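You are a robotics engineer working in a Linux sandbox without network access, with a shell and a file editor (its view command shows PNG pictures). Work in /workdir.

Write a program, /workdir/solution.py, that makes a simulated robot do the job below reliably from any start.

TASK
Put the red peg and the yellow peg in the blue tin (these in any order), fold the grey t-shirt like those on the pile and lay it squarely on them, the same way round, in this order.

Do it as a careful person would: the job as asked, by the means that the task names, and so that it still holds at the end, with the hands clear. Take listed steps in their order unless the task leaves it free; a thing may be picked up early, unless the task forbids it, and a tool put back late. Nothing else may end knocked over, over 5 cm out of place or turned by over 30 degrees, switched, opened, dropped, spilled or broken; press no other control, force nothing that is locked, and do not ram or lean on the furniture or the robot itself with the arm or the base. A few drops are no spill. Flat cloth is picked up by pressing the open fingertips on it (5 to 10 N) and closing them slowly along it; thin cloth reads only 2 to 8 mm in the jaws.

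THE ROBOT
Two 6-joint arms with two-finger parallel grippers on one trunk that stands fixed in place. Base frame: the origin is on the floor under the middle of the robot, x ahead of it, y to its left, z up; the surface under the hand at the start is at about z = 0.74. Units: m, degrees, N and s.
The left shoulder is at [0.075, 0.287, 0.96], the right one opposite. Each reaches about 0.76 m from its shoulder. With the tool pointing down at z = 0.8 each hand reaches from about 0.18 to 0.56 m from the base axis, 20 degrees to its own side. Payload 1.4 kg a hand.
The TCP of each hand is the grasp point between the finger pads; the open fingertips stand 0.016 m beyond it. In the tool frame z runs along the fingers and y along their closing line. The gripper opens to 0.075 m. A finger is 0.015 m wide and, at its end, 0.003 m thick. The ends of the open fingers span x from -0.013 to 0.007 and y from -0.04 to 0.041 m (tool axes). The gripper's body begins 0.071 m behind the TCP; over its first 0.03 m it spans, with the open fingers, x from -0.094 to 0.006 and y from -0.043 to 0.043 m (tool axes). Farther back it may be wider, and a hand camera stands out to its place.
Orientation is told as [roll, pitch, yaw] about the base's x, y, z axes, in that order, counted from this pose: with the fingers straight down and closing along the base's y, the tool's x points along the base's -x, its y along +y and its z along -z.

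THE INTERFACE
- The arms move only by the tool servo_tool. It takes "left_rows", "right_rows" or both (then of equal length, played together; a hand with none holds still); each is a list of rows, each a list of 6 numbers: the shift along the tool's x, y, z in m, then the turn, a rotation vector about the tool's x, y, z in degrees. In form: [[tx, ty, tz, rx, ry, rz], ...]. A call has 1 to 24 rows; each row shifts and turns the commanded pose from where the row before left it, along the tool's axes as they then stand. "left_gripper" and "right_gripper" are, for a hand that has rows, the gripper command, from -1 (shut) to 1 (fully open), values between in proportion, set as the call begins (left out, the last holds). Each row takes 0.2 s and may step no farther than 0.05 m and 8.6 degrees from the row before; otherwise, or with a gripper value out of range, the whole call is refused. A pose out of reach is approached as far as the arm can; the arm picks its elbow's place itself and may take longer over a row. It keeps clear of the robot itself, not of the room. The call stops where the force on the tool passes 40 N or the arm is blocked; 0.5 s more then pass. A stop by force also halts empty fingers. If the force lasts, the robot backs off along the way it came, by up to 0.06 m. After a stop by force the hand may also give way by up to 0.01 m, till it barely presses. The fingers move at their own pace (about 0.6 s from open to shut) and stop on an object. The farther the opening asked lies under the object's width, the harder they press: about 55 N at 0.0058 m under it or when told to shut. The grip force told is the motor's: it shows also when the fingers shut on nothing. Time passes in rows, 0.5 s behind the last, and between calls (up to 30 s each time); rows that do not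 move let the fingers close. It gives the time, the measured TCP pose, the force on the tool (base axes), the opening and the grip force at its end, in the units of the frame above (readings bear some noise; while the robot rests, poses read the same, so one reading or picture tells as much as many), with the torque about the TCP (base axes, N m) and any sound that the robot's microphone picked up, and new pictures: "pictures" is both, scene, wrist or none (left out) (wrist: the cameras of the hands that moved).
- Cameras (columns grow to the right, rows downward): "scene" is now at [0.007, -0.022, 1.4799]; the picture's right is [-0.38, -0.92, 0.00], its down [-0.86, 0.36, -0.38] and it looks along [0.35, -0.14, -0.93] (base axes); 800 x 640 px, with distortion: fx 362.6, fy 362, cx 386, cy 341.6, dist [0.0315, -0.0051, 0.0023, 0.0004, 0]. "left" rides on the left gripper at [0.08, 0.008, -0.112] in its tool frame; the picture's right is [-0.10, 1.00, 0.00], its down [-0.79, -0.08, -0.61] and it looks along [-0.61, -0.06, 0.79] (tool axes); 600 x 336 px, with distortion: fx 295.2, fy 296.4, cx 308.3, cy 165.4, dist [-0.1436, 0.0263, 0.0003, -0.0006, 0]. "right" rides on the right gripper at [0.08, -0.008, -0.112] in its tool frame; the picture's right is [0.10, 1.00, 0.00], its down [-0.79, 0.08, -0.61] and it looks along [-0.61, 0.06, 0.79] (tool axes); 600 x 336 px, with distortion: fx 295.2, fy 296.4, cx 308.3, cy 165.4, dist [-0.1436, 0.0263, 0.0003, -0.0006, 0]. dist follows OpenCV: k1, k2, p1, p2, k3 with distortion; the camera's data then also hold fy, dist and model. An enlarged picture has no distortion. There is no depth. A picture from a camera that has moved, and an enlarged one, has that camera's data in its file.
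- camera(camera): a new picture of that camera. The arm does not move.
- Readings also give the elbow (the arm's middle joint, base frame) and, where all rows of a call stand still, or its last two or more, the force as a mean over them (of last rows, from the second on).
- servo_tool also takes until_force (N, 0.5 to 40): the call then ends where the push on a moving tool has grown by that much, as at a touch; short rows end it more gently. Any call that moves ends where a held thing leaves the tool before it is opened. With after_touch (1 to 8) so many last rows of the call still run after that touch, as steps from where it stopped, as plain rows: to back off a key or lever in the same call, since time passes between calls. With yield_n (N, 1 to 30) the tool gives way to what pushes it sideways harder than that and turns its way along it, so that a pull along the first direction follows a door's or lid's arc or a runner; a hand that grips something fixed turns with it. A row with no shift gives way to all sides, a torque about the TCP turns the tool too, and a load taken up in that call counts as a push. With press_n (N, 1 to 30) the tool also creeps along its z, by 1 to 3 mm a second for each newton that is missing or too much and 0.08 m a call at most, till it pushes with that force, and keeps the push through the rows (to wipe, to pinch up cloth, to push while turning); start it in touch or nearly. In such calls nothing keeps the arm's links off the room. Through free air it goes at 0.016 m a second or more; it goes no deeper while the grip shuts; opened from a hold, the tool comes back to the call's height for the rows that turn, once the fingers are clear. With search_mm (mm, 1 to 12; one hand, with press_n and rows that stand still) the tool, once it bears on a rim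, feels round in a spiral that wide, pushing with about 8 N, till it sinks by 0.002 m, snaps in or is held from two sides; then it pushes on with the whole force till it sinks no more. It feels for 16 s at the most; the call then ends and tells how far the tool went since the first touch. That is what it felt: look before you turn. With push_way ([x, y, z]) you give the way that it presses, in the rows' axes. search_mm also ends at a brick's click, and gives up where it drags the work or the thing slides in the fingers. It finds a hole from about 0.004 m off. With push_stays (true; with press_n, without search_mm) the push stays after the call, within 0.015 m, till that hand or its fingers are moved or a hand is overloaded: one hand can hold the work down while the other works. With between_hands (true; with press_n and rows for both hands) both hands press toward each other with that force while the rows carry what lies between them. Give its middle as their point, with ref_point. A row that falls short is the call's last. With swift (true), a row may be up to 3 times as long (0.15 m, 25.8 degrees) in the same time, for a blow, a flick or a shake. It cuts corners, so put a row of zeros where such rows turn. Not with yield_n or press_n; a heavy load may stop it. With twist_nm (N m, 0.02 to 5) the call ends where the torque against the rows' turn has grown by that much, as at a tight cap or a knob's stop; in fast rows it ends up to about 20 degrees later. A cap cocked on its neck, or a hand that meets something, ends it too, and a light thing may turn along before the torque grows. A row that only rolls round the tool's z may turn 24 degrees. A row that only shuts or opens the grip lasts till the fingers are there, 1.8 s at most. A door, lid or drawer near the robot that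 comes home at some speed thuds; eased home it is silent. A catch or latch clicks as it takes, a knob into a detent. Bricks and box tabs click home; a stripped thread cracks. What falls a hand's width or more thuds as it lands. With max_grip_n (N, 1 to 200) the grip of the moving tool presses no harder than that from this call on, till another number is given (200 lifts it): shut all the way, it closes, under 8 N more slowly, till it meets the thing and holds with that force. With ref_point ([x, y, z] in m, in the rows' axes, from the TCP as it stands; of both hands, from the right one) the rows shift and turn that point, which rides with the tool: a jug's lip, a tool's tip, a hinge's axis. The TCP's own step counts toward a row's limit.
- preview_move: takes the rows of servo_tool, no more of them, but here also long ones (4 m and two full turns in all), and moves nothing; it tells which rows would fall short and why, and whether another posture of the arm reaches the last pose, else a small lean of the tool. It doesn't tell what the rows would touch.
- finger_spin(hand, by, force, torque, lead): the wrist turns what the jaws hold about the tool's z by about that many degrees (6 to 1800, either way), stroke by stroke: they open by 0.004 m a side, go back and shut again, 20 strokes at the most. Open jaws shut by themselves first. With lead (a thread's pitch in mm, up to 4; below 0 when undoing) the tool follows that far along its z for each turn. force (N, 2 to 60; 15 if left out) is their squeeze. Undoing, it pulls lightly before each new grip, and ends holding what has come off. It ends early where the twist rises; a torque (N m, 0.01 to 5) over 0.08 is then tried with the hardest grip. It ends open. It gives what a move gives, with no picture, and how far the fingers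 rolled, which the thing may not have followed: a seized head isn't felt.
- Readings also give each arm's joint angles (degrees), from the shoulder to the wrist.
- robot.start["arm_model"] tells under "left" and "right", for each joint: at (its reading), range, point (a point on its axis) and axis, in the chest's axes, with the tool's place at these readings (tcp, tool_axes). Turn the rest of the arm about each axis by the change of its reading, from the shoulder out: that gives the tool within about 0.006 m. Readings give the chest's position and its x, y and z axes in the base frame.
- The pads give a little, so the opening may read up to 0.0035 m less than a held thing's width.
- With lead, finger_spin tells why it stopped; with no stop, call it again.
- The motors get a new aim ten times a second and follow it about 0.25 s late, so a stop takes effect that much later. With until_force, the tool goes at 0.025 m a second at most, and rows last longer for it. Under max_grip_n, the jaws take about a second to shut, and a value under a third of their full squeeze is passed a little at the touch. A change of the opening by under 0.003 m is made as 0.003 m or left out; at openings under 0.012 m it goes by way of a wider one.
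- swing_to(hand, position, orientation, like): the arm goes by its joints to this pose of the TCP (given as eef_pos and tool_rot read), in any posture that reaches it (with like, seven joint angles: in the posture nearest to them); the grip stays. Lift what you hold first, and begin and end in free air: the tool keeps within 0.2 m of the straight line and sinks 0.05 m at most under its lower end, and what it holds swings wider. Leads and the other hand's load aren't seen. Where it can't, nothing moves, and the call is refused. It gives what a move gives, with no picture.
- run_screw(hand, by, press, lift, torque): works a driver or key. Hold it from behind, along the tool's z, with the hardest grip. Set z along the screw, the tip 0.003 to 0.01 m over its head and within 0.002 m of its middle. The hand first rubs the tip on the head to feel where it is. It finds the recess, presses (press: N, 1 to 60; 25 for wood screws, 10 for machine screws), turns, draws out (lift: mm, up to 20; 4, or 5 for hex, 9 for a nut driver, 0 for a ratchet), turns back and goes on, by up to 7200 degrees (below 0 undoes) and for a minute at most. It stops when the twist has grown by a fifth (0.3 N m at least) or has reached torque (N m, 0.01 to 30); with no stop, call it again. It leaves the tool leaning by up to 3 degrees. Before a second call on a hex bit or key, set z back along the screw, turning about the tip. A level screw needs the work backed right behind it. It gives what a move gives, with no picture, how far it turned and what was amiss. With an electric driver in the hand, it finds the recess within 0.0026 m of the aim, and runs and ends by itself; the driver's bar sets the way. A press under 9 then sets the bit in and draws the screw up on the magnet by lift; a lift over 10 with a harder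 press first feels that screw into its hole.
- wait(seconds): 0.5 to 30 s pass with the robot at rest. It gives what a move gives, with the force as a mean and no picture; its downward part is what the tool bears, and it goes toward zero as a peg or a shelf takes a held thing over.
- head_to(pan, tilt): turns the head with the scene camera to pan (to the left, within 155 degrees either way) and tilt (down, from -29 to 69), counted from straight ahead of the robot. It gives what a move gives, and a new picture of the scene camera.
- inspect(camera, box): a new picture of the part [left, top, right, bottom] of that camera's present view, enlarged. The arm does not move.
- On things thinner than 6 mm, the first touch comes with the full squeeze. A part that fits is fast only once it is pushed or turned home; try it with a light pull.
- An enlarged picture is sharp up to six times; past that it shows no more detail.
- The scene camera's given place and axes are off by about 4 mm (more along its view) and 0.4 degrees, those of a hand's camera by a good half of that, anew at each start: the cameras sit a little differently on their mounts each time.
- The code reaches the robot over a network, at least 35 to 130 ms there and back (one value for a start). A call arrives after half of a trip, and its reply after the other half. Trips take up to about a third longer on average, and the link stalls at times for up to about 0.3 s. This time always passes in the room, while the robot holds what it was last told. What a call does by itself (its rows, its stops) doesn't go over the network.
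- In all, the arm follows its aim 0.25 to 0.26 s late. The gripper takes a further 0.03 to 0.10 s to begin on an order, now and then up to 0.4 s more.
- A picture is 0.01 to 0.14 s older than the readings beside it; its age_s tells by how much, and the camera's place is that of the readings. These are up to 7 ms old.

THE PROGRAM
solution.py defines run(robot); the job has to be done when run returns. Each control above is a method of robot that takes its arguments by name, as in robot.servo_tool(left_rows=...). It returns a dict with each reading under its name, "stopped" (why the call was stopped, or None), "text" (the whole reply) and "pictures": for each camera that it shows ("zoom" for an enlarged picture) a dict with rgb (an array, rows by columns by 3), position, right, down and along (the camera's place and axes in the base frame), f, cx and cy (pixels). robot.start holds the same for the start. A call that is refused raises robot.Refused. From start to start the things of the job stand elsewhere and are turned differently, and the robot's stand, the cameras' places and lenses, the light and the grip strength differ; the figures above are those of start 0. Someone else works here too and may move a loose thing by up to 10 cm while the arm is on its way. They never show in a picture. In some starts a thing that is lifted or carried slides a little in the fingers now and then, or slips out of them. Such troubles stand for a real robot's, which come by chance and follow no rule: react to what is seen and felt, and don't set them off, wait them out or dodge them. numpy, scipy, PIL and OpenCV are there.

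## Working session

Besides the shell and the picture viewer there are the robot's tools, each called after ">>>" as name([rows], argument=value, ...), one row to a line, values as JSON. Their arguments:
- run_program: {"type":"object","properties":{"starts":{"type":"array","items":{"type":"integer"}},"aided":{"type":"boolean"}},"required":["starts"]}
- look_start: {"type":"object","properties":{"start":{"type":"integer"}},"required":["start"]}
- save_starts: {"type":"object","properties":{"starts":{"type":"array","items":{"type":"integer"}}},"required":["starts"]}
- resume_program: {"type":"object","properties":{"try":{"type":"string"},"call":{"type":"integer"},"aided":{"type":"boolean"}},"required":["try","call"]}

Start 0 reads:
clock: 0.0
left_eef_pos: [0.2593, 0.0837, 1.018]
left_tool_rot: [-0.6, 0.1, -0.6]
left_ft_force: [-0.7, -0.1, -0.4]
left_moment: [-0.02, -0.02, -0.03]
left_grip_width: 0.075
left_grasp_force: 0.1
left_joint angles: [41.4, 12.1, 0.0, 82.5, 85.0, 89.5, 40.8]
left_elbow: [0.1169, 0.25, 1.2179]
right_eef_pos: [0.2979, -0.1505, 0.9833]
right_tool_rot: [0.6, -0.1, 0.6]
right_ft_force: [-0.4, 0.3, 0.5]
right_moment: [-0.04, 0.02, 0.02]
right_grip_width: 0.075
right_grasp_force: 0.1
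right_joint angles: [27.8, 10.0, 0.0, 93.0, 76.7, 89.6, 27.2]
right_elbow: [0.1179, -0.2689, 1.2201]
chest position: [-0.0, 0.0002, 0.96]
chest axes: [[1.0, 0.0, 0.0], [0.0, 1.0, 0.0], [0.0, 0.0, 1.0]]
head pan, tilt: [-22.5, 68.0]
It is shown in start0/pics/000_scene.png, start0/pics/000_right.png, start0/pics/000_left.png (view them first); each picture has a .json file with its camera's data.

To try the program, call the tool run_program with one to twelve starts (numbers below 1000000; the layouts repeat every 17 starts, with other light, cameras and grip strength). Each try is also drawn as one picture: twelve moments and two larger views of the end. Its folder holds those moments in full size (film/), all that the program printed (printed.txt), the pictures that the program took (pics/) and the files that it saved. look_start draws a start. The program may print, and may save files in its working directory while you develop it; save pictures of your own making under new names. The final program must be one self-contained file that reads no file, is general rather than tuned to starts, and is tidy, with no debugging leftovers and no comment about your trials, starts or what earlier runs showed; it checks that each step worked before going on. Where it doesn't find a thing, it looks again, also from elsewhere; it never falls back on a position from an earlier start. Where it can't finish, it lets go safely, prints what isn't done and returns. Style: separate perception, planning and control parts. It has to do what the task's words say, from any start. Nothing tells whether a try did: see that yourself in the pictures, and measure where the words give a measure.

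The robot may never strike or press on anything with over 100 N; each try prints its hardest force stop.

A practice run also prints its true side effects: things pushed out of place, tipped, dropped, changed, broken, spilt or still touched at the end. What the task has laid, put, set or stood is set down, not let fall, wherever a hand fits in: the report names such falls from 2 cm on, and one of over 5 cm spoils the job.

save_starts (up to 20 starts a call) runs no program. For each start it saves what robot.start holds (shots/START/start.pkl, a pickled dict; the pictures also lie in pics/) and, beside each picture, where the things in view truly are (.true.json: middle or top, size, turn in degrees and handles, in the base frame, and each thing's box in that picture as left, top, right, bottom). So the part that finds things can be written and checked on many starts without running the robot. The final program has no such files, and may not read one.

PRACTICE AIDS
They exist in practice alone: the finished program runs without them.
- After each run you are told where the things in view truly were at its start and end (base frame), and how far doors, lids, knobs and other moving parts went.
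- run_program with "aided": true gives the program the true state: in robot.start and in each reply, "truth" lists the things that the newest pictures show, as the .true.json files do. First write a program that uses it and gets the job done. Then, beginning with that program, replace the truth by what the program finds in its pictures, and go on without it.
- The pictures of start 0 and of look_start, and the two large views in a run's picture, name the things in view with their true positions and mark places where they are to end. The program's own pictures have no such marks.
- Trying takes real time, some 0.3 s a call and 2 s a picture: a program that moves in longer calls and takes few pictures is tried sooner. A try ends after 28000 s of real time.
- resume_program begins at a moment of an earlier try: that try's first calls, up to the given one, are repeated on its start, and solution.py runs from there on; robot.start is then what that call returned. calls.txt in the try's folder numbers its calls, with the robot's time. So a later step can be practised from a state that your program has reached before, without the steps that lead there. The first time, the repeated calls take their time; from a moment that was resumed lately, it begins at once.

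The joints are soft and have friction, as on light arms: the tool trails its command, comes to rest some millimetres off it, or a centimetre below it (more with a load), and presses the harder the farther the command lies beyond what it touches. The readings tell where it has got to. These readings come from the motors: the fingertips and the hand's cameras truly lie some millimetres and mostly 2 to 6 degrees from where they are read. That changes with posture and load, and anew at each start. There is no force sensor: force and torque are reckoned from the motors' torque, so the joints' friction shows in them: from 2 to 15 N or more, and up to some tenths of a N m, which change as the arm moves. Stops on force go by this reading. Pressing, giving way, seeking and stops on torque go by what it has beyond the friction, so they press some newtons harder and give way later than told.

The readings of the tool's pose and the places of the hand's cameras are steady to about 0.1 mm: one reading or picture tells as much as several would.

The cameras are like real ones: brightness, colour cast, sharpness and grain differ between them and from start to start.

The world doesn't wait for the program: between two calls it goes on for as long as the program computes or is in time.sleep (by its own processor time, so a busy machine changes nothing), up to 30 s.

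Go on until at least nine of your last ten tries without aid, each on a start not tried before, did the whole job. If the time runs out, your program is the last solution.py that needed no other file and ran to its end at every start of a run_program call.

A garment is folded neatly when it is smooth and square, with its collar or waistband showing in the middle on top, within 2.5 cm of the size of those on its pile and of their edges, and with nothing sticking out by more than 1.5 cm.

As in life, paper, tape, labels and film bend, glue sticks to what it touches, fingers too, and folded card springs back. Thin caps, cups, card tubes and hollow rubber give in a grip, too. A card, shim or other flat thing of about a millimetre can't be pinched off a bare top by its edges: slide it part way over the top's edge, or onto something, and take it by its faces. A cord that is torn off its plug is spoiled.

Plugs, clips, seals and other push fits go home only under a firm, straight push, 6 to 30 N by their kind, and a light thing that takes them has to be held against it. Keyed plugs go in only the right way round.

```bash
cd /workdir; ls -laR . | head -50; cat start0/pics/*.json; nproc; free -g; python3 -c "import cv2, scipy, numpy; print(cv2.__version__, scipy.__version__, numpy.__version__)"; pip list 2>/dev/null
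```

```text
.:
total 16
drwxr-xr-x  4 agent agent 4096 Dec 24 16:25 .
drwxr-xr-x 22 root  root  4096 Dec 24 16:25 ..
drwxr-xr-x  2 agent agent 4096 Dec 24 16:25 pics
drwxr-xr-x  3 agent agent 4096 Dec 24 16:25 start0

./pics:
total 8
drwxr-xr-x 2 agent agent 4096 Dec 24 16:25 .
drwxr-xr-x 4 agent agent 4096 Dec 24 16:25 ..

./start0:
total 12
drwxr-xr-x 3 agent agent 4096 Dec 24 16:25 .
drwxr-xr-x 4 agent agent 4096 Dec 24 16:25 ..
drwxr-xr-x 2 agent agent 4096 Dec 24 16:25 pics

./start0/pics:
total 1228
drwxr-xr-x 2 agent agent   4096 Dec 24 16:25 .
drwxr-xr-x 3 agent agent   4096 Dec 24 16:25 ..
-rw-r--r-- 1 agent agent    279 Jan  1  1970 000_left.json
-rw-r--r-- 1 agent agent 313388 Jan  1  1970 000_left.png
-rw-r--r-- 1 agent agent    275 Jan  1  1970 000_right.json
-rw-r--r-- 1 agent agent 315074 Jan  1  1970 000_right.png
-rw-r--r-- 1 agent agent    276 Jan  1  1970 000_scene.json
-rw-r--r-- 1 agent agent 606161 Jan  1  1970 000_scene.png
{"position": [0.1803, 0.0931, 1.1305], "right": [0.1094, 0.9939, -0.0113], "down": [0.7876, -0.0797, 0.6109], "along": [0.6063, -0.0757, -0.7916], "f": 295.2, "cx": 308.3, "cy": 165.4, "fy": 296.4, "dist": [-0.1436, 0.0263, 0.0003, -0.0006, 0], "model": "radial", "age_s": 0.103}{"position": [0.2185, -0.1603, 1.0947], "right": [-0.1063, 0.9943, 0.0097], "down": [0.786, 0.0781, 0.6133], "along": [0.609, 0.0728, -0.7898], "f": 295.2, "cx": 308.3, "cy": 165.4, "fy": 296.4, "dist": [-0.1436, 0.0263, 0.0003, -0.0006, 0], "model": "radial", "age_s": 0.11}{"position": [0.007, -0.022, 1.4799], "right": [-0.3832, -0.9237, 0.0], "down": [-0.8561, 0.3552, -0.3754], "along": [0.3467, -0.1439, -0.9269], "f": 362.6, "cx": 386.0, "cy": 341.6, "fy": 362.0, "dist": [0.0315, -0.0051, 0.0023, 0.0004, 0], "model": "radial", "age_s": 0.108}2
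               total        used        free      shared  buff/cache   available
Mem:               3           0           3           0           0           3
Swap:              0           0           0
4.12.0 1.16.1 2.3.5
```

View /workdir/start0/pics/000_scene.png

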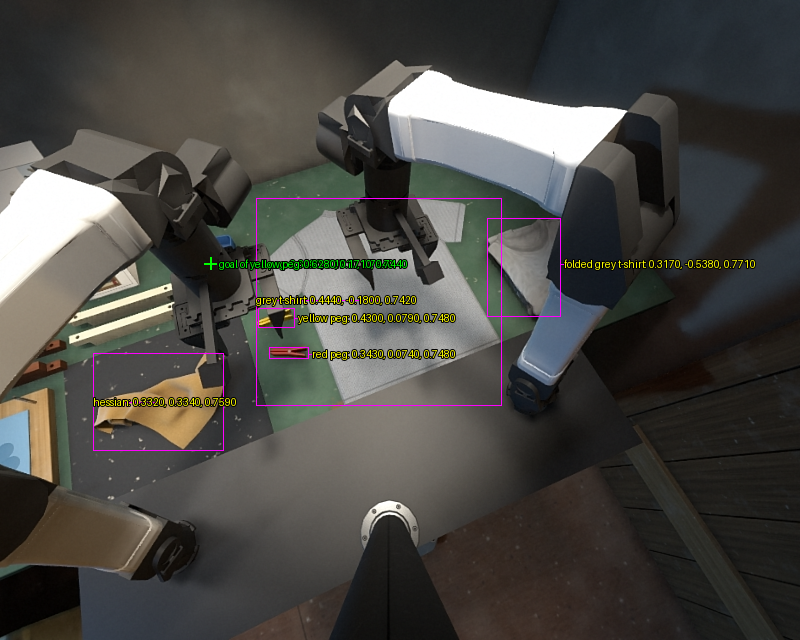

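View /workdir/start0/pics/000_right.png

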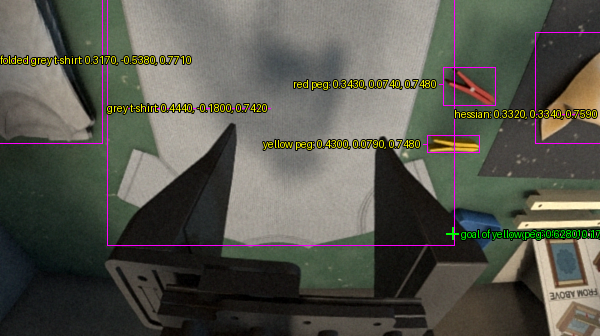

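View /workdir/start0/pics/000_left.png

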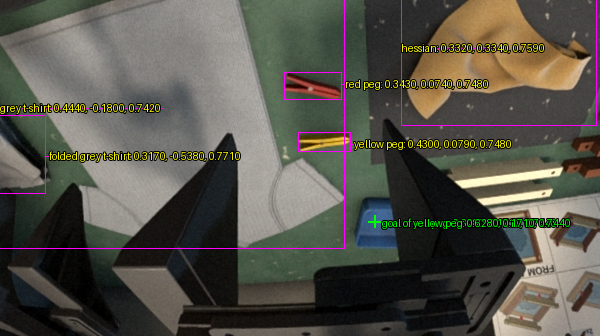

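>>> save_starts(starts=[0,1,2,3,4,5,6,7,8,9,10,11,12,13,14,15,16])

```text
shots/0: start.pkl, pics/000_scene.true.json, pics/000_right.true.json, pics/000_left.true.json
shots/1: start.pkl, pics/000_scene.true.json, pics/000_right.true.json, pics/000_left.true.json
shots/2: start.pkl, pics/000_scene.true.json, pics/000_right.true.json, pics/000_left.true.json
shots/3: start.pkl, pics/000_scene.true.json, pics/000_right.true.json, pics/000_left.true.json
shots/4: start.pkl, pics/000_scene.true.json, pics/000_right.true.json, pics/000_left.true.json
shots/5: start.pkl, pics/000_scene.true.json, pics/000_right.true.json, pics/000_left.true.json
shots/6: start.pkl, pics/000_scene.true.json, pics/000_right.true.json, pics/000_left.true.json
shots/7: start.pkl, pics/000_scene.true.json, pics/000_right.true.json, pics/000_left.true.json
shots/8: start.pkl, pics/000_scene.true.json, pics/000_right.true.json, pics/000_left.true.json
shots/9: start.pkl, pics/000_scene.true.json, pics/000_right.true.json, pics/000_left.true.json
shots/10: start.pkl, pics/000_scene.true.json, pics/000_right.true.json, pics/000_left.true.json
shots/11: start.pkl, pics/000_scene.true.json, pics/000_right.true.json, pics/000_left.true.json
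shots/12: start.pkl, pics/000_scene.true.json, pics/000_right.true.json, pics/000_left.true.json
shots/13: start.pkl, pics/000_scene.true.json, pics/000_right.true.json, pics/000_left.true.json
shots/14: start.pkl, pics/000_scene.true.json, pics/000_right.true.json, pics/000_left.true.json
shots/15: start.pkl, pics/000_scene.true.json, pics/000_right.true.json, pics/000_left.true.json
shots/16: start.pkl, pics/000_scene.true.json, pics/000_right.true.json, pics/000_left.true.json
```

>>> look_start(start=1)

```text
clock: 0.0
left_eef_pos: [0.3103, 0.5413, 0.9526]
left_tool_rot: [0.4, -0.2, 0.6]
left_ft_force: [-1.2, 1.2, -0.7]
left_moment: [-0.01, -0.04, -0.04]
left_grip_width: 0.0749
left_grasp_force: 0.1
left_joint angles: [-39.3, 23.9, 0.0, 81.7, 74.0, 90.1, -38.7]
left_elbow: [0.158, 0.3802, 1.201]
right_eef_pos: [0.2663, -0.069, 0.9834]
right_tool_rot: [0.1, -0.6, 0.5]
right_ft_force: [-0.8, -0.9, -0.8]
right_moment: [0.02, 0.03, 0.01]
right_grip_width: 0.0749
right_grasp_force: 0.0
right_joint angles: [42.9, 14.7, 0.0, 87.1, 77.7, 90.3, 42.4]
right_elbow: [0.124, -0.2409, 1.2149]
chest position: [-0.0002, 0.0002, 0.9599]
chest axes: [[1.0, 0.0, 0.0], [0.0, 1.0, 0.0], [0.0, 0.0, 1.0]]
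head pan, tilt: [-14.4, 65.8]
pictures: runs/002_start1/pics/000_scene.png, runs/002_start1/pics/000_right.png, runs/002_start1/pics/000_left.png
```

```bash
cd /workdir; ls -R shots/0; cat shots/0/pics/000_scene.true.json; echo; python3 -c "
import pickle
s=pickle.load(open('shots/0/start.pkl','rb'))
for k,v in s.items():
    if k=='pictures':
        for c,p in v.items(): print(c,{a:(b if a!='rgb' else b.shape) for a,b in p.items()})
    else: print(k,':',v)
"
```

```text
shots/0:
pics
start.pkl

shots/0/pics:
000_left.json
000_left.png
000_left.true.json
000_right.json
000_right.png
000_right.true.json
000_scene.json
000_scene.png
000_scene.true.json
{"time_s": 0.0, "things": [{"name": "red peg", "centre": [0.343, 0.074, 0.748], "size": [0.076, 0.02, 0.016], "yaw": -112.0, "tilt": 0, "foot_top_z": [0.74, 0.756], "box": [269, 347, 308, 358]}, {"name": "peg tin", "top": [0.628, 0.171, 0.744], "size": [0.094, 0.104], "yaw": -102.0}, {"name": "yellow peg", "centre": [0.43, 0.079, 0.748], "size": [0.076, 0.02, 0.016], "yaw": -90.0, "tilt": 0, "foot_top_z": [0.74, 0.756], "box": [258, 308, 294, 327]}, {"name": "grey t-shirt", "centre": [0.444, -0.18, 0.742], "corners": [[0.571, 0.095, 0.743], [0.184, 0.002, 0.743], [0.184, -0.362, 0.742], [0.571, -0.455, 0.743]], "top_z": 0.747, "own_corners": [[0.184, -0.362, 0.742], [0.184, 0.002, 0.743], [0.571, 0.095, 0.743], [0.571, -0.455, 0.743]], "lies_open": 1.0, "neck": [0.668, -0.18, 0.742], "box": [256, 198, 501, 405]}, {"name": "hessian", "centre": [0.332, 0.334, 0.759], "corners": [[0.354, 0.441, 0.768], [0.229, 0.319, 0.743], [0.334, 0.206, 0.762], [0.417, 0.236, 0.743]], "top_z": 0.798, "own_corners": [[0.314, 0.443, 0.743], [0.346, 0.346, 0.743], [0.417, 0.236, 0.743], [0.229, 0.319, 0.743]], "lies_open": 0.35, "box": [93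, 353, 223, 450]}, {"name": "folded grey t-shirt", "centre": [0.317, -0.538, 0.771], "size": [0.215, 0.244, 0.021], "yaw": -91.0, "tilt": 0, "foot_top_z": [0.761, 0.781], "box": [487, 218, 560, 316]}]}
stopped : None
text : clock: 0.0
left_eef_pos: [0.2593, 0.0837, 1.018]
left_tool_rot: [-0.6, 0.1, -0.6]
left_ft_force: [-0.7, -0.1, -0.4]
left_moment: [-0.02, -0.02, -0.03]
left_grip_width: 0.075
left_grasp_force: 0.1
left_joint angles: [41.4, 12.1, 0.0, 82.5, 85.0, 89.5, 40.8]
left_elbow: [0.1169, 0.25, 1.2179]
right_eef_pos: [0.2979, -0.1505, 0.9833]
right_tool_rot: [0.6, -0.1, 0.6]
right_ft_force: [-0.4, 0.3, 0.5]
right_moment: [-0.04, 0.02, 0.02]
right_grip_width: 0.075
right_grasp_force: 0.1
right_joint angles: [27.8, 10.0, 0.0, 93.0, 76.7, 89.6, 27.2]
right_elbow: [0.1179, -0.2689, 1.2201]
chest position: [-0.0, 0.0002, 0.96]
chest axes: [[1.0, 0.0, 0.0], [0.0, 1.0, 0.0], [0.0, 0.0, 1.0]]
head pan, tilt: [-22.5, 68.0]
clock : 0.0
left_eef_pos : [0.2593, 0.0837, 1.018]
left_tool_rot : [-0.6, 0.1, -0.6]
left_ft_force : [-0.7, -0.1, -0.4]
left_moment : [-0.02, -0.02, -0.03]
left_grip_width : 0.075
left_grasp_force : 0.1
left_joint angles : [41.4, 12.1, 0.0, 82.5, 85.0, 89.5, 40.8]
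left_elbow : [0.1169, 0.25, 1.2179]
right_eef_pos : [0.2979, -0.1505, 0.9833]
right_tool_rot : [0.6, -0.1, 0.6]
right_ft_force : [-0.4, 0.3, 0.5]
right_moment : [-0.04, 0.02, 0.02]
right_grip_width : 0.075
right_grasp_force : 0.1
right_joint angles : [27.8, 10.0, 0.0, 93.0, 76.7, 89.6, 27.2]
right_elbow : [0.1179, -0.2689, 1.2201]
chest position : [-0.0, 0.0002, 0.96]
chest axes : [[1.0, 0.0, 0.0], [0.0, 1.0, 0.0], [0.0, 0.0, 1.0]]
head pan, tilt : [-22.5, 68.0]
scene {'position': array([ 0.007 , -0.022 ,  1.4799]), 'right': array([-0.3832, -0.9237,  0.    ]), 'down': array([-0.8561,  0.3552, -0.3754]), 'along': array([ 0.3467, -0.1439, -0.9269]), 'f': 362.6, 'cx': 386.0, 'cy': 341.6, 'fy': 362.0, 'dist': array([ 0.0315, -0.0051,  0.0023,  0.0004,  0.    ]), 'model': 'radial', 'age_s': 0.108, 'rgb': (640, 800, 3)}
right {'position': array([ 0.2185, -0.1603,  1.0947]), 'right': array([-0.1063,  0.9943,  0.0097]), 'down': array([0.786 , 0.0781, 0.6133]), 'along': array([ 0.609 ,  0.0728, -0.7898]), 'f': 295.2, 'cx': 308.3, 'cy': 165.4, 'fy': 296.4, 'dist': array([-0.1436,  0.0263,  0.0003, -0.0006,  0.    ]), 'model': 'radial', 'age_s': 0.11, 'rgb': (336, 600, 3)}
left {'position': array([0.1803, 0.0931, 1.1305]), 'right': array([ 0.1094,  0.9939, -0.0113]), 'down': array([ 0.7876, -0.0797,  0.6109]), 'along': array([ 0.6063, -0.0757, -0.7916]), 'f': 295.2, 'cx': 308.3, 'cy': 165.4, 'fy': 296.4, 'dist': array([-0.1436,  0.0263,  0.0003, -0.0006,  0.    ]), 'model': 'radial', 'age_s': 0.103, 'rgb': (336, 600, 3)}
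arm_model : {'left': {'at': [41.41, 12.11, 0.0, 82.5, 85.01, 89.49, 40.79], 'range': [[-148.0, 173.0], [-88.0, 118.0], [0.0, 0.0], [2.0, 175.0], [-88.0, 88.0], [2.0, 178.0], [-118.0, 118.0]], 'point': [[0.06, 0.3, -0.0409], [0.075, 0.2868, 0.0], [0.075, 0.2868, 0.0], [0.1165, 0.2501, 0.2581], [0.3033, 0.0854, 0.2982], [0.3333, 0.059, 0.2245], [0.3036, 0.0847, 0.189]], 'axis': [[0.0, 0.0, -1.0], [0.6615, 0.75, 0.0], [0.0, 0.0, 0.0], [0.6615, 0.75, 0.0], [0.6615, 0.75, 0.0], [0.7499, -0.6615, 0.0066], [0.001, 0.0111, 0.9999]], 'slides': [False, False, False, False, False, False, False], 'tcp': [0.2595, 0.0837, 0.058], 'tool_axes': [[-0.9999, 0.011, 0.0009], [0.011, 0.9999, -0.0111], [-0.001, -0.0111, -0.9999]]}, 'right': {'at': [27.77, 9.97, 0.0, 93.02, 76.67, 89.55, 27.21], 'range': [[-148.0, 173.0], [-88.0, 118.0], [0.0, 0.0], [2.0, 175.0], [-88.0, 88.0], [2.0, 178.0], [-118.0, 118.0]], 'point': [[0.06, -0.3, -0.0409], [0.0777, -0.2907, 0.0], [0.0777, -0.2907, 0.0], [0.1181, -0.2694, 0.26], [0.3413, -0.1518, 0.2634], [0.3766, -0.1332, 0.1897], [0.3418, -0.1513, 0.1541]], 'axis': [[0.0, 0.0, 1.0], [-0.466, 0.8848, 0.0], [0.0, 0.0, 0.0], [-0.466, 0.8848, 0.0], [-0.466, 0.8848, 0.0], [-0.8848, -0.466, -0.0061], [0.0018, 0.0098, -1.0]], 'slides': [False, False, False, False, False, False, False], 'tcp': [0.298, -0.1505, 0.0231], 'tool_axes': [[-1.0, -0.0098, -0.0019], [-0.0098, 0.9999, 0.0097], [0.0018, 0.0098, -1.0]]}}
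```

```bash
cd /workdir; python3 -c "
import json,glob
for i in range(17):
    seen={}
    for c in ['scene','left','right']:
        d=json.load(open(f'shots/{i}/pics/000_{c}.true.json'))
        L=d if isinstance(d,list) else d.get('things',d)
        for t in L:
            seen[t['name']]=t
    print('---',i)
    for n,t in seen.items(): print('  ',{k:v for k,v in t.items() if k!='box'})
"
```

```text
--- 0
   {'name': 'red peg', 'centre': [0.343, 0.074, 0.748], 'size': [0.076, 0.02, 0.016], 'yaw': -112.0, 'tilt': 0, 'foot_top_z': [0.74, 0.756]}
   {'name': 'peg tin', 'top': [0.628, 0.171, 0.744], 'size': [0.094, 0.104], 'yaw': -102.0}
   {'name': 'yellow peg', 'centre': [0.43, 0.079, 0.748], 'size': [0.076, 0.02, 0.016], 'yaw': -90.0, 'tilt': 0, 'foot_top_z': [0.74, 0.756]}
   {'name': 'grey t-shirt', 'centre': [0.444, -0.18, 0.742], 'corners': [[0.571, 0.095, 0.743], [0.184, 0.002, 0.743], [0.184, -0.362, 0.742], [0.571, -0.455, 0.743]], 'top_z': 0.747, 'own_corners': [[0.184, -0.362, 0.742], [0.184, 0.002, 0.743], [0.571, 0.095, 0.743], [0.571, -0.455, 0.743]], 'lies_open': 1.0, 'neck': [0.668, -0.18, 0.742]}
   {'name': 'hessian', 'centre': [0.332, 0.334, 0.759], 'corners': [[0.354, 0.441, 0.768], [0.229, 0.319, 0.743], [0.334, 0.206, 0.762], [0.417, 0.236, 0.743]], 'top_z': 0.798, 'own_corners': [[0.314, 0.443, 0.743], [0.346, 0.346, 0.743], [0.417, 0.236, 0.743], [0.229, 0.319, 0.743]], 'lies_open': 0.35}
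   {'name': 'folded grey t-shirt', 'centre': [0.317, -0.538, 0.771], 'size': [0.215, 0.244, 0.021], 'yaw': -91.0, 'tilt': 0, 'foot_top_z': [0.761, 0.781]}
--- 1
   {'name': 'red peg', 'centre': [0.329, 0.105, 0.748], 'size': [0.076, 0.02, 0.016], 'yaw': 145.0, 'tilt': 0, 'foot_top_z': [0.74, 0.756]}
   {'name': 'peg tin', 'top': [0.618, 0.217, 0.744], 'size': [0.094, 0.104], 'yaw': -102.0}
   {'name': 'yellow peg', 'centre': [0.476, 0.113, 0.748], 'size': [0.076, 0.02, 0.016], 'yaw': -65.0, 'tilt': 0, 'foot_top_z': [0.74, 0.756]}
   {'name': 'grey t-shirt', 'centre': [0.494, -0.13, 0.742], 'corners': [[0.621, 0.145, 0.743], [0.234, 0.052, 0.743], [0.234, -0.312, 0.742], [0.621, -0.405, 0.743]], 'top_z': 0.747, 'own_corners': [[0.234, -0.312, 0.742], [0.234, 0.052, 0.743], [0.621, 0.145, 0.743], [0.621, -0.405, 0.743]], 'lies_open': 1.0, 'neck': [0.718, -0.13, 0.742]}
   {'name': 'hessian', 'centre': [0.382, 0.384, 0.759], 'corners': [[0.404, 0.491, 0.768], [0.279, 0.369, 0.743], [0.384, 0.256, 0.762], [0.467, 0.286, 0.743]], 'top_z': 0.798, 'own_corners': [[0.364, 0.493, 0.743], [0.396, 0.396, 0.743], [0.467, 0.286, 0.743], [0.279, 0.369, 0.743]], 'lies_open': 0.35}
   {'name': 'long fence', 'centre': [0.595, 0.685, 0.758], 'size': [0.248, 0.018, 0.036], 'yaw': -90.0, 'tilt': 0, 'foot_top_z': [0.74, 0.776]}
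   {'name': 'short fence', 'centre': [0.63, 0.42, 0.758], 'size': [0.218, 0.018, 0.036], 'yaw': -90.0, 'tilt': 0, 'foot_top_z': [0.74, 0.776]}
--- 2
   {'name': 'red peg', 'centre': [0.373, 0.106, 0.748], 'size': [0.076, 0.02, 0.016], 'yaw': -114.0, 'tilt': 0, 'foot_top_z': [0.74, 0.756]}
   {'name': 'peg tin', 'top': [0.744, 0.129, 0.744], 'size': [0.094, 0.104], 'yaw': -102.0}
   {'name': 'yellow peg', 'centre': [0.466, 0.129, 0.748], 'size': [0.076, 0.02, 0.016], 'yaw': -73.0, 'tilt': 0, 'foot_top_z': [0.74, 0.756]}
   {'name': 'grey t-shirt', 'centre': [0.494, -0.13, 0.742], 'corners': [[0.621, 0.145, 0.743], [0.234, 0.052, 0.743], [0.234, -0.312, 0.742], [0.621, -0.405, 0.743]], 'top_z': 0.747, 'own_corners': [[0.234, -0.312, 0.742], [0.234, 0.052, 0.743], [0.621, 0.145, 0.743], [0.621, -0.405, 0.743]], 'lies_open': 1.0, 'neck': [0.718, -0.13, 0.742]}
   {'name': 'hessian', 'centre': [0.382, 0.384, 0.759], 'corners': [[0.404, 0.491, 0.768], [0.279, 0.369, 0.743], [0.384, 0.256, 0.762], [0.467, 0.286, 0.743]], 'top_z': 0.798, 'own_corners': [[0.364, 0.493, 0.743], [0.396, 0.396, 0.743], [0.467, 0.286, 0.743], [0.279, 0.369, 0.743]], 'lies_open': 0.35}
   {'name': 'folded grey t-shirt', 'centre': [0.404, -0.501, 0.771], 'size': [0.215, 0.244, 0.021], 'yaw': -93.0, 'tilt': 0, 'foot_top_z': [0.761, 0.781]}
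--- 3
   {'name': 'red peg', 'centre': [0.313, 0.151, 0.748], 'size': [0.076, 0.02, 0.016], 'yaw': -85.0, 'tilt': 0, 'foot_top_z': [0.74, 0.756]}
   {'name': 'peg tin', 'top': [0.655, 0.287, 0.744], 'size': [0.094, 0.104], 'yaw': -95.0}
   {'name': 'yellow peg', 'centre': [0.406, 0.149, 0.748], 'size': [0.076, 0.02, 0.016], 'yaw': -92.0, 'tilt': 0, 'foot_top_z': [0.74, 0.756]}
   {'name': 'grey t-shirt', 'centre': [0.444, -0.08, 0.742], 'corners': [[0.571, 0.195, 0.743], [0.184, 0.102, 0.743], [0.184, -0.262, 0.742], [0.571, -0.355, 0.743]], 'top_z': 0.747, 'own_corners': [[0.184, -0.262, 0.742], [0.184, 0.102, 0.743], [0.571, 0.195, 0.743], [0.571, -0.355, 0.743]], 'lies_open': 1.0, 'neck': [0.668, -0.08, 0.742]}
   {'name': 'hessian', 'centre': [0.332, 0.434, 0.759], 'corners': [[0.354, 0.541, 0.768], [0.229, 0.419, 0.743], [0.334, 0.306, 0.762], [0.417, 0.336, 0.743]], 'top_z': 0.798, 'own_corners': [[0.314, 0.543, 0.743], [0.346, 0.446, 0.743], [0.417, 0.336, 0.743], [0.229, 0.419, 0.743]], 'lies_open': 0.35}
   {'name': 'short fence', 'centre': [0.58, 0.47, 0.758], 'size': [0.218, 0.018, 0.036], 'yaw': -90.0, 'tilt': 0, 'foot_top_z': [0.74, 0.776]}
   {'name': 'blue tin', 'centre': [0.655, 0.287, 0.757], 'size': [0.1, 0.11, 0.035], 'yaw': -95.0, 'tilt': 0, 'foot_top_z': [0.74, 0.775]}
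--- 4
   {'name': 'red peg', 'centre': [0.332, 0.068, 0.748], 'size': [0.076, 0.02, 0.016], 'yaw': -30.0, 'tilt': 0, 'foot_top_z': [0.74, 0.756]}
   {'name': 'peg tin', 'top': [0.622, 0.171, 0.744], 'size': [0.094, 0.104], 'yaw': -95.0}
   {'name': 'yellow peg', 'centre': [0.44, 0.09, 0.748], 'size': [0.076, 0.02, 0.016], 'yaw': -89.0, 'tilt': 0, 'foot_top_z': [0.74, 0.756]}
   {'name': 'grey t-shirt', 'centre': [0.444, -0.18, 0.742], 'corners': [[0.571, 0.095, 0.743], [0.184, 0.002, 0.743], [0.184, -0.362, 0.742], [0.571, -0.455, 0.743]], 'top_z': 0.747, 'own_corners': [[0.184, -0.362, 0.742], [0.184, 0.002, 0.743], [0.571, 0.095, 0.743], [0.571, -0.455, 0.743]], 'lies_open': 1.0, 'neck': [0.668, -0.18, 0.742]}
   {'name': 'hessian', 'centre': [0.332, 0.334, 0.759], 'corners': [[0.354, 0.441, 0.768], [0.229, 0.319, 0.743], [0.334, 0.206, 0.762], [0.417, 0.236, 0.743]], 'top_z': 0.798, 'own_corners': [[0.314, 0.443, 0.743], [0.346, 0.346, 0.743], [0.417, 0.236, 0.743], [0.229, 0.319, 0.743]], 'lies_open': 0.35}
   {'name': 'blue tin', 'centre': [0.622, 0.171, 0.757], 'size': [0.1, 0.11, 0.035], 'yaw': -95.0, 'tilt': 0, 'foot_top_z': [0.74, 0.775]}
   {'name': 'short fence', 'centre': [0.58, 0.37, 0.758], 'size': [0.218, 0.018, 0.036], 'yaw': -90.0, 'tilt': 0, 'foot_top_z': [0.74, 0.776]}
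--- 5
   {'name': 'red peg', 'centre': [0.237, 0.036, 0.748], 'size': [0.076, 0.02, 0.016], 'yaw': -25.0, 'tilt': 0, 'foot_top_z': [0.74, 0.756]}
   {'name': 'peg tin', 'top': [0.586, 0.18, 0.744], 'size': [0.094, 0.104], 'yaw': -97.0}
   {'name': 'yellow peg', 'centre': [0.376, 0.063, 0.748], 'size': [0.076, 0.02, 0.016], 'yaw': -90.0, 'tilt': 0, 'foot_top_z': [0.74, 0.756]}
   {'name': 'grey t-shirt', 'centre': [0.444, -0.18, 0.742], 'corners': [[0.571, 0.095, 0.743], [0.184, 0.002, 0.743], [0.184, -0.362, 0.742], [0.571, -0.455, 0.743]], 'top_z': 0.747, 'own_corners': [[0.184, -0.362, 0.742], [0.184, 0.002, 0.743], [0.571, 0.095, 0.743], [0.571, -0.455, 0.743]], 'lies_open': 1.0, 'neck': [0.668, -0.18, 0.742]}
   {'name': 'hessian', 'centre': [0.332, 0.334, 0.759], 'corners': [[0.354, 0.441, 0.768], [0.229, 0.319, 0.743], [0.334, 0.206, 0.762], [0.417, 0.236, 0.743]], 'top_z': 0.798, 'own_corners': [[0.314, 0.443, 0.743], [0.346, 0.346, 0.743], [0.417, 0.236, 0.743], [0.229, 0.319, 0.743]], 'lies_open': 0.35}
   {'name': 'blue tin', 'centre': [0.586, 0.18, 0.757], 'size': [0.1, 0.11, 0.035], 'yaw': -97.0, 'tilt': 0, 'foot_top_z': [0.74, 0.775]}
   {'name': 'short fence', 'centre': [0.58, 0.37, 0.758], 'size': [0.218, 0.018, 0.036], 'yaw': -90.0, 'tilt': 0, 'foot_top_z': [0.74, 0.776]}
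   {'name': 'folded grey t-shirt', 'centre': [0.39, -0.578, 0.771], 'size': [0.215, 0.244, 0.021], 'yaw': -89.0, 'tilt': 0, 'foot_top_z': [0.761, 0.781]}
--- 6
   {'name': 'red peg', 'centre': [0.344, 0.055, 0.748], 'size': [0.076, 0.02, 0.016], 'yaw': -80.0, 'tilt': 0, 'foot_top_z': [0.74, 0.756]}
   {'name': 'peg tin', 'top': [0.644, 0.169, 0.744], 'size': [0.094, 0.104], 'yaw': -77.0}
   {'name': 'yellow peg', 'centre': [0.417, 0.078, 0.748], 'size': [0.076, 0.02, 0.016], 'yaw': -73.0, 'tilt': 0, 'foot_top_z': [0.74, 0.756]}
   {'name': 'grey t-shirt', 'centre': [0.444, -0.18, 0.742], 'corners': [[0.571, 0.095, 0.743], [0.184, 0.002, 0.743], [0.184, -0.362, 0.742], [0.571, -0.455, 0.743]], 'top_z': 0.747, 'own_corners': [[0.184, -0.362, 0.742], [0.184, 0.002, 0.743], [0.571, 0.095, 0.743], [0.571, -0.455, 0.743]], 'lies_open': 1.0, 'neck': [0.668, -0.18, 0.742]}
   {'name': 'hessian', 'centre': [0.332, 0.334, 0.759], 'corners': [[0.354, 0.441, 0.768], [0.229, 0.319, 0.743], [0.334, 0.206, 0.762], [0.417, 0.236, 0.743]], 'top_z': 0.798, 'own_corners': [[0.314, 0.443, 0.743], [0.346, 0.346, 0.743], [0.417, 0.236, 0.743], [0.229, 0.319, 0.743]], 'lies_open': 0.35}
   {'name': 'short fence', 'centre': [0.58, 0.37, 0.758], 'size': [0.218, 0.018, 0.036], 'yaw': -90.0, 'tilt': 0, 'foot_top_z': [0.74, 0.776]}
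   {'name': 'blue tin', 'centre': [0.644, 0.169, 0.757], 'size': [0.1, 0.11, 0.035], 'yaw': -77.0, 'tilt': 0, 'foot_top_z': [0.74, 0.775]}
--- 7
   {'name': 'red peg', 'centre': [0.335, 0.014, 0.748], 'size': [0.076, 0.02, 0.016], 'yaw': -121.0, 'tilt': 0, 'foot_top_z': [0.74, 0.756]}
   {'name': 'peg tin', 'top': [0.688, 0.079, 0.744], 'size': [0.094, 0.104], 'yaw': -115.0}
   {'name': 'yellow peg', 'centre': [0.402, 0.022, 0.748], 'size': [0.076, 0.02, 0.016], 'yaw': -86.0, 'tilt': 0, 'foot_top_z': [0.74, 0.756]}
   {'name': 'grey t-shirt', 'centre': [0.444, -0.23, 0.742], 'corners': [[0.571, 0.045, 0.743], [0.184, -0.048, 0.743], [0.184, -0.412, 0.742], [0.571, -0.505, 0.743]], 'top_z': 0.747, 'own_corners': [[0.184, -0.412, 0.742], [0.184, -0.048, 0.743], [0.571, 0.045, 0.743], [0.571, -0.505, 0.743]], 'lies_open': 1.0, 'neck': [0.668, -0.23, 0.742]}
   {'name': 'long fence', 'centre': [0.545, 0.585, 0.758], 'size': [0.248, 0.018, 0.036], 'yaw': -90.0, 'tilt': 0, 'foot_top_z': [0.74, 0.776]}
   {'name': 'hessian', 'centre': [0.332, 0.284, 0.759], 'corners': [[0.354, 0.391, 0.768], [0.229, 0.269, 0.743], [0.334, 0.156, 0.762], [0.417, 0.186, 0.743]], 'top_z': 0.798, 'own_corners': [[0.314, 0.393, 0.743], [0.346, 0.296, 0.743], [0.417, 0.186, 0.743], [0.229, 0.269, 0.743]], 'lies_open': 0.35}
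   {'name': 'short fence', 'centre': [0.58, 0.32, 0.758], 'size': [0.218, 0.018, 0.036], 'yaw': -90.0, 'tilt': 0, 'foot_top_z': [0.74, 0.776]}
   {'name': 'casting frame leaflet', 'centre': [0.734, 0.505, 0.873], 'size': [0.42, 0.193, 0.265], 'yaw': -90.0, 'tilt': 0, 'foot_top_z': [0.74, 1.005]}
   {'name': 'folded grey t-shirt', 'centre': [0.367, -0.623, 0.75], 'size': [0.215, 0.244, 0.021], 'yaw': -101.0, 'tilt': 0, 'foot_top_z': [0.738, 0.762]}
--- 8
   {'name': 'red peg', 'centre': [0.429, 0.123, 0.748], 'size': [0.076, 0.02, 0.016], 'yaw': -99.0, 'tilt': 0, 'foot_top_z': [0.74, 0.756]}
   {'name': 'peg tin', 'top': [0.797, 0.155, 0.744], 'size': [0.094, 0.104], 'yaw': -57.0}
   {'name': 'yellow peg', 'centre': [0.501, 0.135, 0.748], 'size': [0.076, 0.02, 0.016], 'yaw': -89.0, 'tilt': 0, 'foot_top_z': [0.74, 0.756]}
   {'name': 'grey t-shirt', 'centre': [0.544, -0.13, 0.742], 'corners': [[0.671, 0.145, 0.743], [0.284, 0.052, 0.743], [0.284, -0.312, 0.742], [0.671, -0.405, 0.743]], 'top_z': 0.747, 'own_corners': [[0.284, -0.312, 0.742], [0.284, 0.052, 0.743], [0.671, 0.145, 0.743], [0.671, -0.405, 0.743]], 'lies_open': 1.0, 'neck': [0.768, -0.13, 0.742]}
   {'name': 'hessian', 'centre': [0.432, 0.384, 0.759], 'corners': [[0.454, 0.491, 0.768], [0.329, 0.369, 0.743], [0.434, 0.256, 0.762], [0.517, 0.286, 0.743]], 'top_z': 0.798, 'own_corners': [[0.414, 0.493, 0.743], [0.446, 0.396, 0.743], [0.517, 0.286, 0.743], [0.329, 0.369, 0.743]], 'lies_open': 0.35}
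--- 9
   {'name': 'red peg', 'centre': [0.312, 0.053, 0.748], 'size': [0.076, 0.02, 0.016], 'yaw': -75.0, 'tilt': 0, 'foot_top_z': [0.74, 0.756]}
   {'name': 'peg tin', 'top': [0.662, 0.122, 0.744], 'size': [0.094, 0.104], 'yaw': -90.0}
   {'name': 'yellow peg', 'centre': [0.45, 0.089, 0.748], 'size': [0.076, 0.02, 0.016], 'yaw': -84.0, 'tilt': 0, 'foot_top_z': [0.74, 0.756]}
   {'name': 'grey t-shirt', 'centre': [0.444, -0.18, 0.742], 'corners': [[0.571, 0.095, 0.743], [0.184, 0.002, 0.743], [0.184, -0.362, 0.742], [0.571, -0.455, 0.743]], 'top_z': 0.747, 'own_corners': [[0.184, -0.362, 0.742], [0.184, 0.002, 0.743], [0.571, 0.095, 0.743], [0.571, -0.455, 0.743]], 'lies_open': 1.0, 'neck': [0.668, -0.18, 0.742]}
   {'name': 'hessian', 'centre': [0.332, 0.334, 0.759], 'corners': [[0.354, 0.441, 0.768], [0.229, 0.319, 0.743], [0.334, 0.206, 0.762], [0.417, 0.236, 0.743]], 'top_z': 0.798, 'own_corners': [[0.314, 0.443, 0.743], [0.346, 0.346, 0.743], [0.417, 0.236, 0.743], [0.229, 0.319, 0.743]], 'lies_open': 0.35}
   {'name': 'long fence', 'centre': [0.545, 0.635, 0.758], 'size': [0.248, 0.018, 0.036], 'yaw': -90.0, 'tilt': 0, 'foot_top_z': [0.74, 0.776]}
   {'name': 'short fence', 'centre': [0.58, 0.37, 0.758], 'size': [0.218, 0.018, 0.036], 'yaw': -90.0, 'tilt': 0, 'foot_top_z': [0.74, 0.776]}
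   {'name': 'casting frame leaflet', 'centre': [0.734, 0.555, 0.873], 'size': [0.42, 0.193, 0.265], 'yaw': -90.0, 'tilt': 0, 'foot_top_z': [0.74, 1.005]}
   {'name': 'folded grey t-shirt', 'centre': [0.317, -0.498, 0.75], 'size': [0.215, 0.244, 0.021], 'yaw': -88.0, 'tilt': 0, 'foot_top_z': [0.738, 0.762]}
--- 10
   {'name': 'red peg', 'centre': [0.286, 0.092, 0.748], 'size': [0.076, 0.02, 0.016], 'yaw': 147.0, 'tilt': 0, 'foot_top_z': [0.74, 0.756]}
   {'name': 'peg tin', 'top': [0.635, 0.219, 0.744], 'size': [0.094, 0.104], 'yaw': -109.0}
   {'name': 'yellow peg', 'centre': [0.377, 0.097, 0.748], 'size': [0.076, 0.02, 0.016], 'yaw': -95.0, 'tilt': 0, 'foot_top_z': [0.74, 0.756]}
   {'name': 'grey t-shirt', 'centre': [0.444, -0.13, 0.742], 'corners': [[0.571, 0.145, 0.743], [0.184, 0.052, 0.743], [0.184, -0.312, 0.742], [0.571, -0.405, 0.743]], 'top_z': 0.747, 'own_corners': [[0.184, -0.312, 0.742], [0.184, 0.052, 0.743], [0.571, 0.145, 0.743], [0.571, -0.405, 0.743]], 'lies_open': 1.0, 'neck': [0.668, -0.13, 0.742]}
   {'name': 'hessian', 'centre': [0.332, 0.384, 0.759], 'corners': [[0.354, 0.491, 0.768], [0.229, 0.369, 0.743], [0.334, 0.256, 0.762], [0.417, 0.286, 0.743]], 'top_z': 0.798, 'own_corners': [[0.314, 0.493, 0.743], [0.346, 0.396, 0.743], [0.417, 0.286, 0.743], [0.229, 0.369, 0.743]], 'lies_open': 0.35}
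   {'name': 'blue tin', 'centre': [0.635, 0.219, 0.757], 'size': [0.1, 0.11, 0.035], 'yaw': -109.0, 'tilt': 0, 'foot_top_z': [0.74, 0.775]}
   {'name': 'folded grey t-shirt', 'centre': [0.322, -0.505, 0.771], 'size': [0.215, 0.244, 0.021], 'yaw': -80.0, 'tilt': 0, 'foot_top_z': [0.761, 0.781]}
   {'name': 'short fence', 'centre': [0.53, 0.42, 0.758], 'size': [0.218, 0.018, 0.036], 'yaw': -90.0, 'tilt': 0, 'foot_top_z': [0.74, 0.776]}
--- 11
   {'name': 'red peg', 'centre': [0.355, 0.135, 0.748], 'size': [0.076, 0.02, 0.016], 'yaw': -117.0, 'tilt': 0, 'foot_top_z': [0.74, 0.756]}
   {'name': 'peg tin', 'top': [0.729, 0.19, 0.744], 'size': [0.094, 0.104], 'yaw': -74.0}
   {'name': 'yellow peg', 'centre': [0.467, 0.122, 0.748], 'size': [0.076, 0.02, 0.016], 'yaw': -110.0, 'tilt': 0, 'foot_top_z': [0.74, 0.756]}
   {'name': 'grey t-shirt', 'centre': [0.494, -0.13, 0.742], 'corners': [[0.621, 0.145, 0.743], [0.234, 0.052, 0.743], [0.234, -0.312, 0.742], [0.621, -0.405, 0.743]], 'top_z': 0.747, 'own_corners': [[0.234, -0.312, 0.742], [0.234, 0.052, 0.743], [0.621, 0.145, 0.743], [0.621, -0.405, 0.743]], 'lies_open': 1.0, 'neck': [0.718, -0.13, 0.742]}
   {'name': 'hessian', 'centre': [0.382, 0.384, 0.759], 'corners': [[0.404, 0.491, 0.768], [0.279, 0.369, 0.743], [0.384, 0.256, 0.762], [0.467, 0.286, 0.743]], 'top_z': 0.798, 'own_corners': [[0.364, 0.493, 0.743], [0.396, 0.396, 0.743], [0.467, 0.286, 0.743], [0.279, 0.369, 0.743]], 'lies_open': 0.35}
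   {'name': 'short fence', 'centre': [0.63, 0.42, 0.758], 'size': [0.218, 0.018, 0.036], 'yaw': -90.0, 'tilt': 0, 'foot_top_z': [0.74, 0.776]}
   {'name': 'blue tin', 'centre': [0.729, 0.19, 0.757], 'size': [0.1, 0.11, 0.035], 'yaw': -74.0, 'tilt': 0, 'foot_top_z': [0.74, 0.775]}
--- 12
   {'name': 'red peg', 'centre': [0.316, 0.176, 0.748], 'size': [0.076, 0.02, 0.016], 'yaw': -164.0, 'tilt': 0, 'foot_top_z': [0.74, 0.756]}
   {'name': 'peg tin', 'top': [0.668, 0.206, 0.744], 'size': [0.094, 0.104], 'yaw': -114.0}
   {'name': 'yellow peg', 'centre': [0.539, 0.223, 0.748], 'size': [0.076, 0.02, 0.016], 'yaw': -51.0, 'tilt': 0, 'foot_top_z': [0.74, 0.756]}
   {'name': 'grey t-shirt', 'centre': [0.444, -0.13, 0.742], 'corners': [[0.571, 0.145, 0.743], [0.184, 0.052, 0.743], [0.184, -0.312, 0.742], [0.571, -0.405, 0.743]], 'top_z': 0.747, 'own_corners': [[0.184, -0.312, 0.742], [0.184, 0.052, 0.743], [0.571, 0.145, 0.743], [0.571, -0.405, 0.743]], 'lies_open': 1.0, 'neck': [0.668, -0.13, 0.742]}
   {'name': 'hessian', 'centre': [0.332, 0.384, 0.759], 'corners': [[0.354, 0.491, 0.768], [0.229, 0.369, 0.743], [0.334, 0.256, 0.762], [0.417, 0.286, 0.743]], 'top_z': 0.798, 'own_corners': [[0.314, 0.493, 0.743], [0.346, 0.396, 0.743], [0.417, 0.286, 0.743], [0.229, 0.369, 0.743]], 'lies_open': 0.35}
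   {'name': 'long fence', 'centre': [0.545, 0.685, 0.758], 'size': [0.248, 0.018, 0.036], 'yaw': -90.0, 'tilt': 0, 'foot_top_z': [0.74, 0.776]}
   {'name': 'short fence', 'centre': [0.58, 0.42, 0.758], 'size': [0.218, 0.018, 0.036], 'yaw': -90.0, 'tilt': 0, 'foot_top_z': [0.74, 0.776]}
--- 13
   {'name': 'red peg', 'centre': [0.319, 0.139, 0.748], 'size': [0.076, 0.02, 0.016], 'yaw': -24.0, 'tilt': 0, 'foot_top_z': [0.74, 0.756]}
   {'name': 'peg tin', 'top': [0.698, 0.186, 0.744], 'size': [0.094, 0.104], 'yaw': -85.0}
   {'name': 'yellow peg', 'centre': [0.423, 0.103, 0.748], 'size': [0.076, 0.02, 0.016], 'yaw': -78.0, 'tilt': 0, 'foot_top_z': [0.74, 0.756]}
   {'name': 'grey t-shirt', 'centre': [0.494, -0.13, 0.742], 'corners': [[0.621, 0.145, 0.743], [0.234, 0.052, 0.743], [0.234, -0.312, 0.742], [0.621, -0.405, 0.743]], 'top_z': 0.747, 'own_corners': [[0.234, -0.312, 0.742], [0.234, 0.052, 0.743], [0.621, 0.145, 0.743], [0.621, -0.405, 0.743]], 'lies_open': 1.0, 'neck': [0.718, -0.13, 0.742]}
   {'name': 'hessian', 'centre': [0.382, 0.384, 0.759], 'corners': [[0.404, 0.491, 0.768], [0.279, 0.369, 0.743], [0.384, 0.256, 0.762], [0.467, 0.286, 0.743]], 'top_z': 0.798, 'own_corners': [[0.364, 0.493, 0.743], [0.396, 0.396, 0.743], [0.467, 0.286, 0.743], [0.279, 0.369, 0.743]], 'lies_open': 0.35}
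   {'name': 'long fence', 'centre': [0.595, 0.685, 0.758], 'size': [0.248, 0.018, 0.036], 'yaw': -90.0, 'tilt': 0, 'foot_top_z': [0.74, 0.776]}
   {'name': 'short fence', 'centre': [0.63, 0.42, 0.758], 'size': [0.218, 0.018, 0.036], 'yaw': -90.0, 'tilt': 0, 'foot_top_z': [0.74, 0.776]}
--- 14
   {'name': 'red peg', 'centre': [0.333, 0.051, 0.748], 'size': [0.076, 0.02, 0.016], 'yaw': -91.0, 'tilt': 0, 'foot_top_z': [0.74, 0.756]}
   {'name': 'peg tin', 'top': [0.627, 0.185, 0.744], 'size': [0.094, 0.104], 'yaw': -80.0}
   {'name': 'yellow peg', 'centre': [0.411, 0.062, 0.748], 'size': [0.076, 0.02, 0.016], 'yaw': -59.0, 'tilt': 0, 'foot_top_z': [0.74, 0.756]}
   {'name': 'grey t-shirt', 'centre': [0.444, -0.18, 0.742], 'corners': [[0.571, 0.095, 0.743], [0.184, 0.002, 0.743], [0.184, -0.362, 0.742], [0.571, -0.455, 0.743]], 'top_z': 0.747, 'own_corners': [[0.184, -0.362, 0.742], [0.184, 0.002, 0.743], [0.571, 0.095, 0.743], [0.571, -0.455, 0.743]], 'lies_open': 1.0, 'neck': [0.668, -0.18, 0.742]}
   {'name': 'hessian', 'centre': [0.332, 0.334, 0.759], 'corners': [[0.354, 0.441, 0.768], [0.229, 0.319, 0.743], [0.334, 0.206, 0.762], [0.417, 0.236, 0.743]], 'top_z': 0.798, 'own_corners': [[0.314, 0.443, 0.743], [0.346, 0.346, 0.743], [0.417, 0.236, 0.743], [0.229, 0.319, 0.743]], 'lies_open': 0.35}
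   {'name': 'blue tin', 'centre': [0.627, 0.185, 0.757], 'size': [0.1, 0.11, 0.035], 'yaw': -80.0, 'tilt': 0, 'foot_top_z': [0.74, 0.775]}
   {'name': 'folded grey t-shirt', 'centre': [0.344, -0.562, 0.75], 'size': [0.215, 0.244, 0.021], 'yaw': -78.0, 'tilt': 0, 'foot_top_z': [0.738, 0.762]}
   {'name': 'short fence', 'centre': [0.58, 0.37, 0.758], 'size': [0.218, 0.018, 0.036], 'yaw': -90.0, 'tilt': 0, 'foot_top_z': [0.74, 0.776]}
--- 15
   {'name': 'red peg', 'centre': [0.365, 0.068, 0.748], 'size': [0.076, 0.02, 0.016], 'yaw': -105.0, 'tilt': 0, 'foot_top_z': [0.74, 0.756]}
   {'name': 'peg tin', 'top': [0.695, 0.151, 0.744], 'size': [0.094, 0.104], 'yaw': -92.0}
   {'name': 'yellow peg', 'centre': [0.456, 0.092, 0.748], 'size': [0.076, 0.02, 0.016], 'yaw': -76.0, 'tilt': 0, 'foot_top_z': [0.74, 0.756]}
   {'name': 'grey t-shirt', 'centre': [0.494, -0.18, 0.742], 'corners': [[0.621, 0.095, 0.743], [0.234, 0.002, 0.743], [0.234, -0.362, 0.742], [0.621, -0.455, 0.743]], 'top_z': 0.747, 'own_corners': [[0.234, -0.362, 0.742], [0.234, 0.002, 0.743], [0.621, 0.095, 0.743], [0.621, -0.455, 0.743]], 'lies_open': 1.0, 'neck': [0.718, -0.18, 0.742]}
   {'name': 'hessian', 'centre': [0.382, 0.334, 0.759], 'corners': [[0.404, 0.441, 0.768], [0.279, 0.319, 0.743], [0.384, 0.206, 0.762], [0.467, 0.236, 0.743]], 'top_z': 0.798, 'own_corners': [[0.364, 0.443, 0.743], [0.396, 0.346, 0.743], [0.467, 0.236, 0.743], [0.279, 0.319, 0.743]], 'lies_open': 0.35}
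   {'name': 'short fence', 'centre': [0.58, 0.37, 0.758], 'size': [0.218, 0.018, 0.036], 'yaw': -90.0, 'tilt': 0, 'foot_top_z': [0.74, 0.776]}
--- 16
   {'name': 'red peg', 'centre': [0.305, 0.068, 0.748], 'size': [0.076, 0.02, 0.016], 'yaw': -100.0, 'tilt': 0, 'foot_top_z': [0.74, 0.756]}
   {'name': 'peg tin', 'top': [0.618, 0.17, 0.744], 'size': [0.094, 0.104], 'yaw': -74.0}
   {'name': 'yellow peg', 'centre': [0.429, 0.077, 0.748], 'size': [0.076, 0.02, 0.016], 'yaw': -94.0, 'tilt': 0, 'foot_top_z': [0.74, 0.756]}
   {'name': 'grey t-shirt', 'centre': [0.444, -0.18, 0.742], 'corners': [[0.571, 0.095, 0.743], [0.184, 0.002, 0.743], [0.184, -0.362, 0.742], [0.571, -0.455, 0.743]], 'top_z': 0.747, 'own_corners': [[0.184, -0.362, 0.742], [0.184, 0.002, 0.743], [0.571, 0.095, 0.743], [0.571, -0.455, 0.743]], 'lies_open': 1.0, 'neck': [0.668, -0.18, 0.742]}
   {'name': 'hessian', 'centre': [0.332, 0.334, 0.759], 'corners': [[0.354, 0.441, 0.768], [0.229, 0.319, 0.743], [0.334, 0.206, 0.762], [0.417, 0.236, 0.743]], 'top_z': 0.798, 'own_corners': [[0.314, 0.443, 0.743], [0.346, 0.346, 0.743], [0.417, 0.236, 0.743], [0.229, 0.319, 0.743]], 'lies_open': 0.35}
   {'name': 'blue tin', 'centre': [0.618, 0.17, 0.757], 'size': [0.1, 0.11, 0.035], 'yaw': -74.0, 'tilt': 0, 'foot_top_z': [0.74, 0.775]}
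```

```bash
cd /workdir; mkdir -p tmp; python3 -c "
import pickle, numpy as np, cv2
ims=[]
for i in range(17):
    s=pickle.load(open(f'shots/{i}/start.pkl','rb'))
    ims.append(s['pictures']['scene']['rgb'][:,:,::-1].copy())
    cv2.putText(ims[-1],str(i),(10,30),0,1,(0,255,255),2)
for k in range(0,3):
    g=ims[k*6:k*6+6]
    while len(g)<6: g.append(g[0]*0)
    cv2.imwrite(f'tmp/m{k}.png',cv2.resize(np.vstack([np.hstack(g[:3]),np.hstack(g[3:])]),None,fx=0.8,fy=0.8,interpolation=cv2.INTER_AREA))
"
```

```text
(no output)
```

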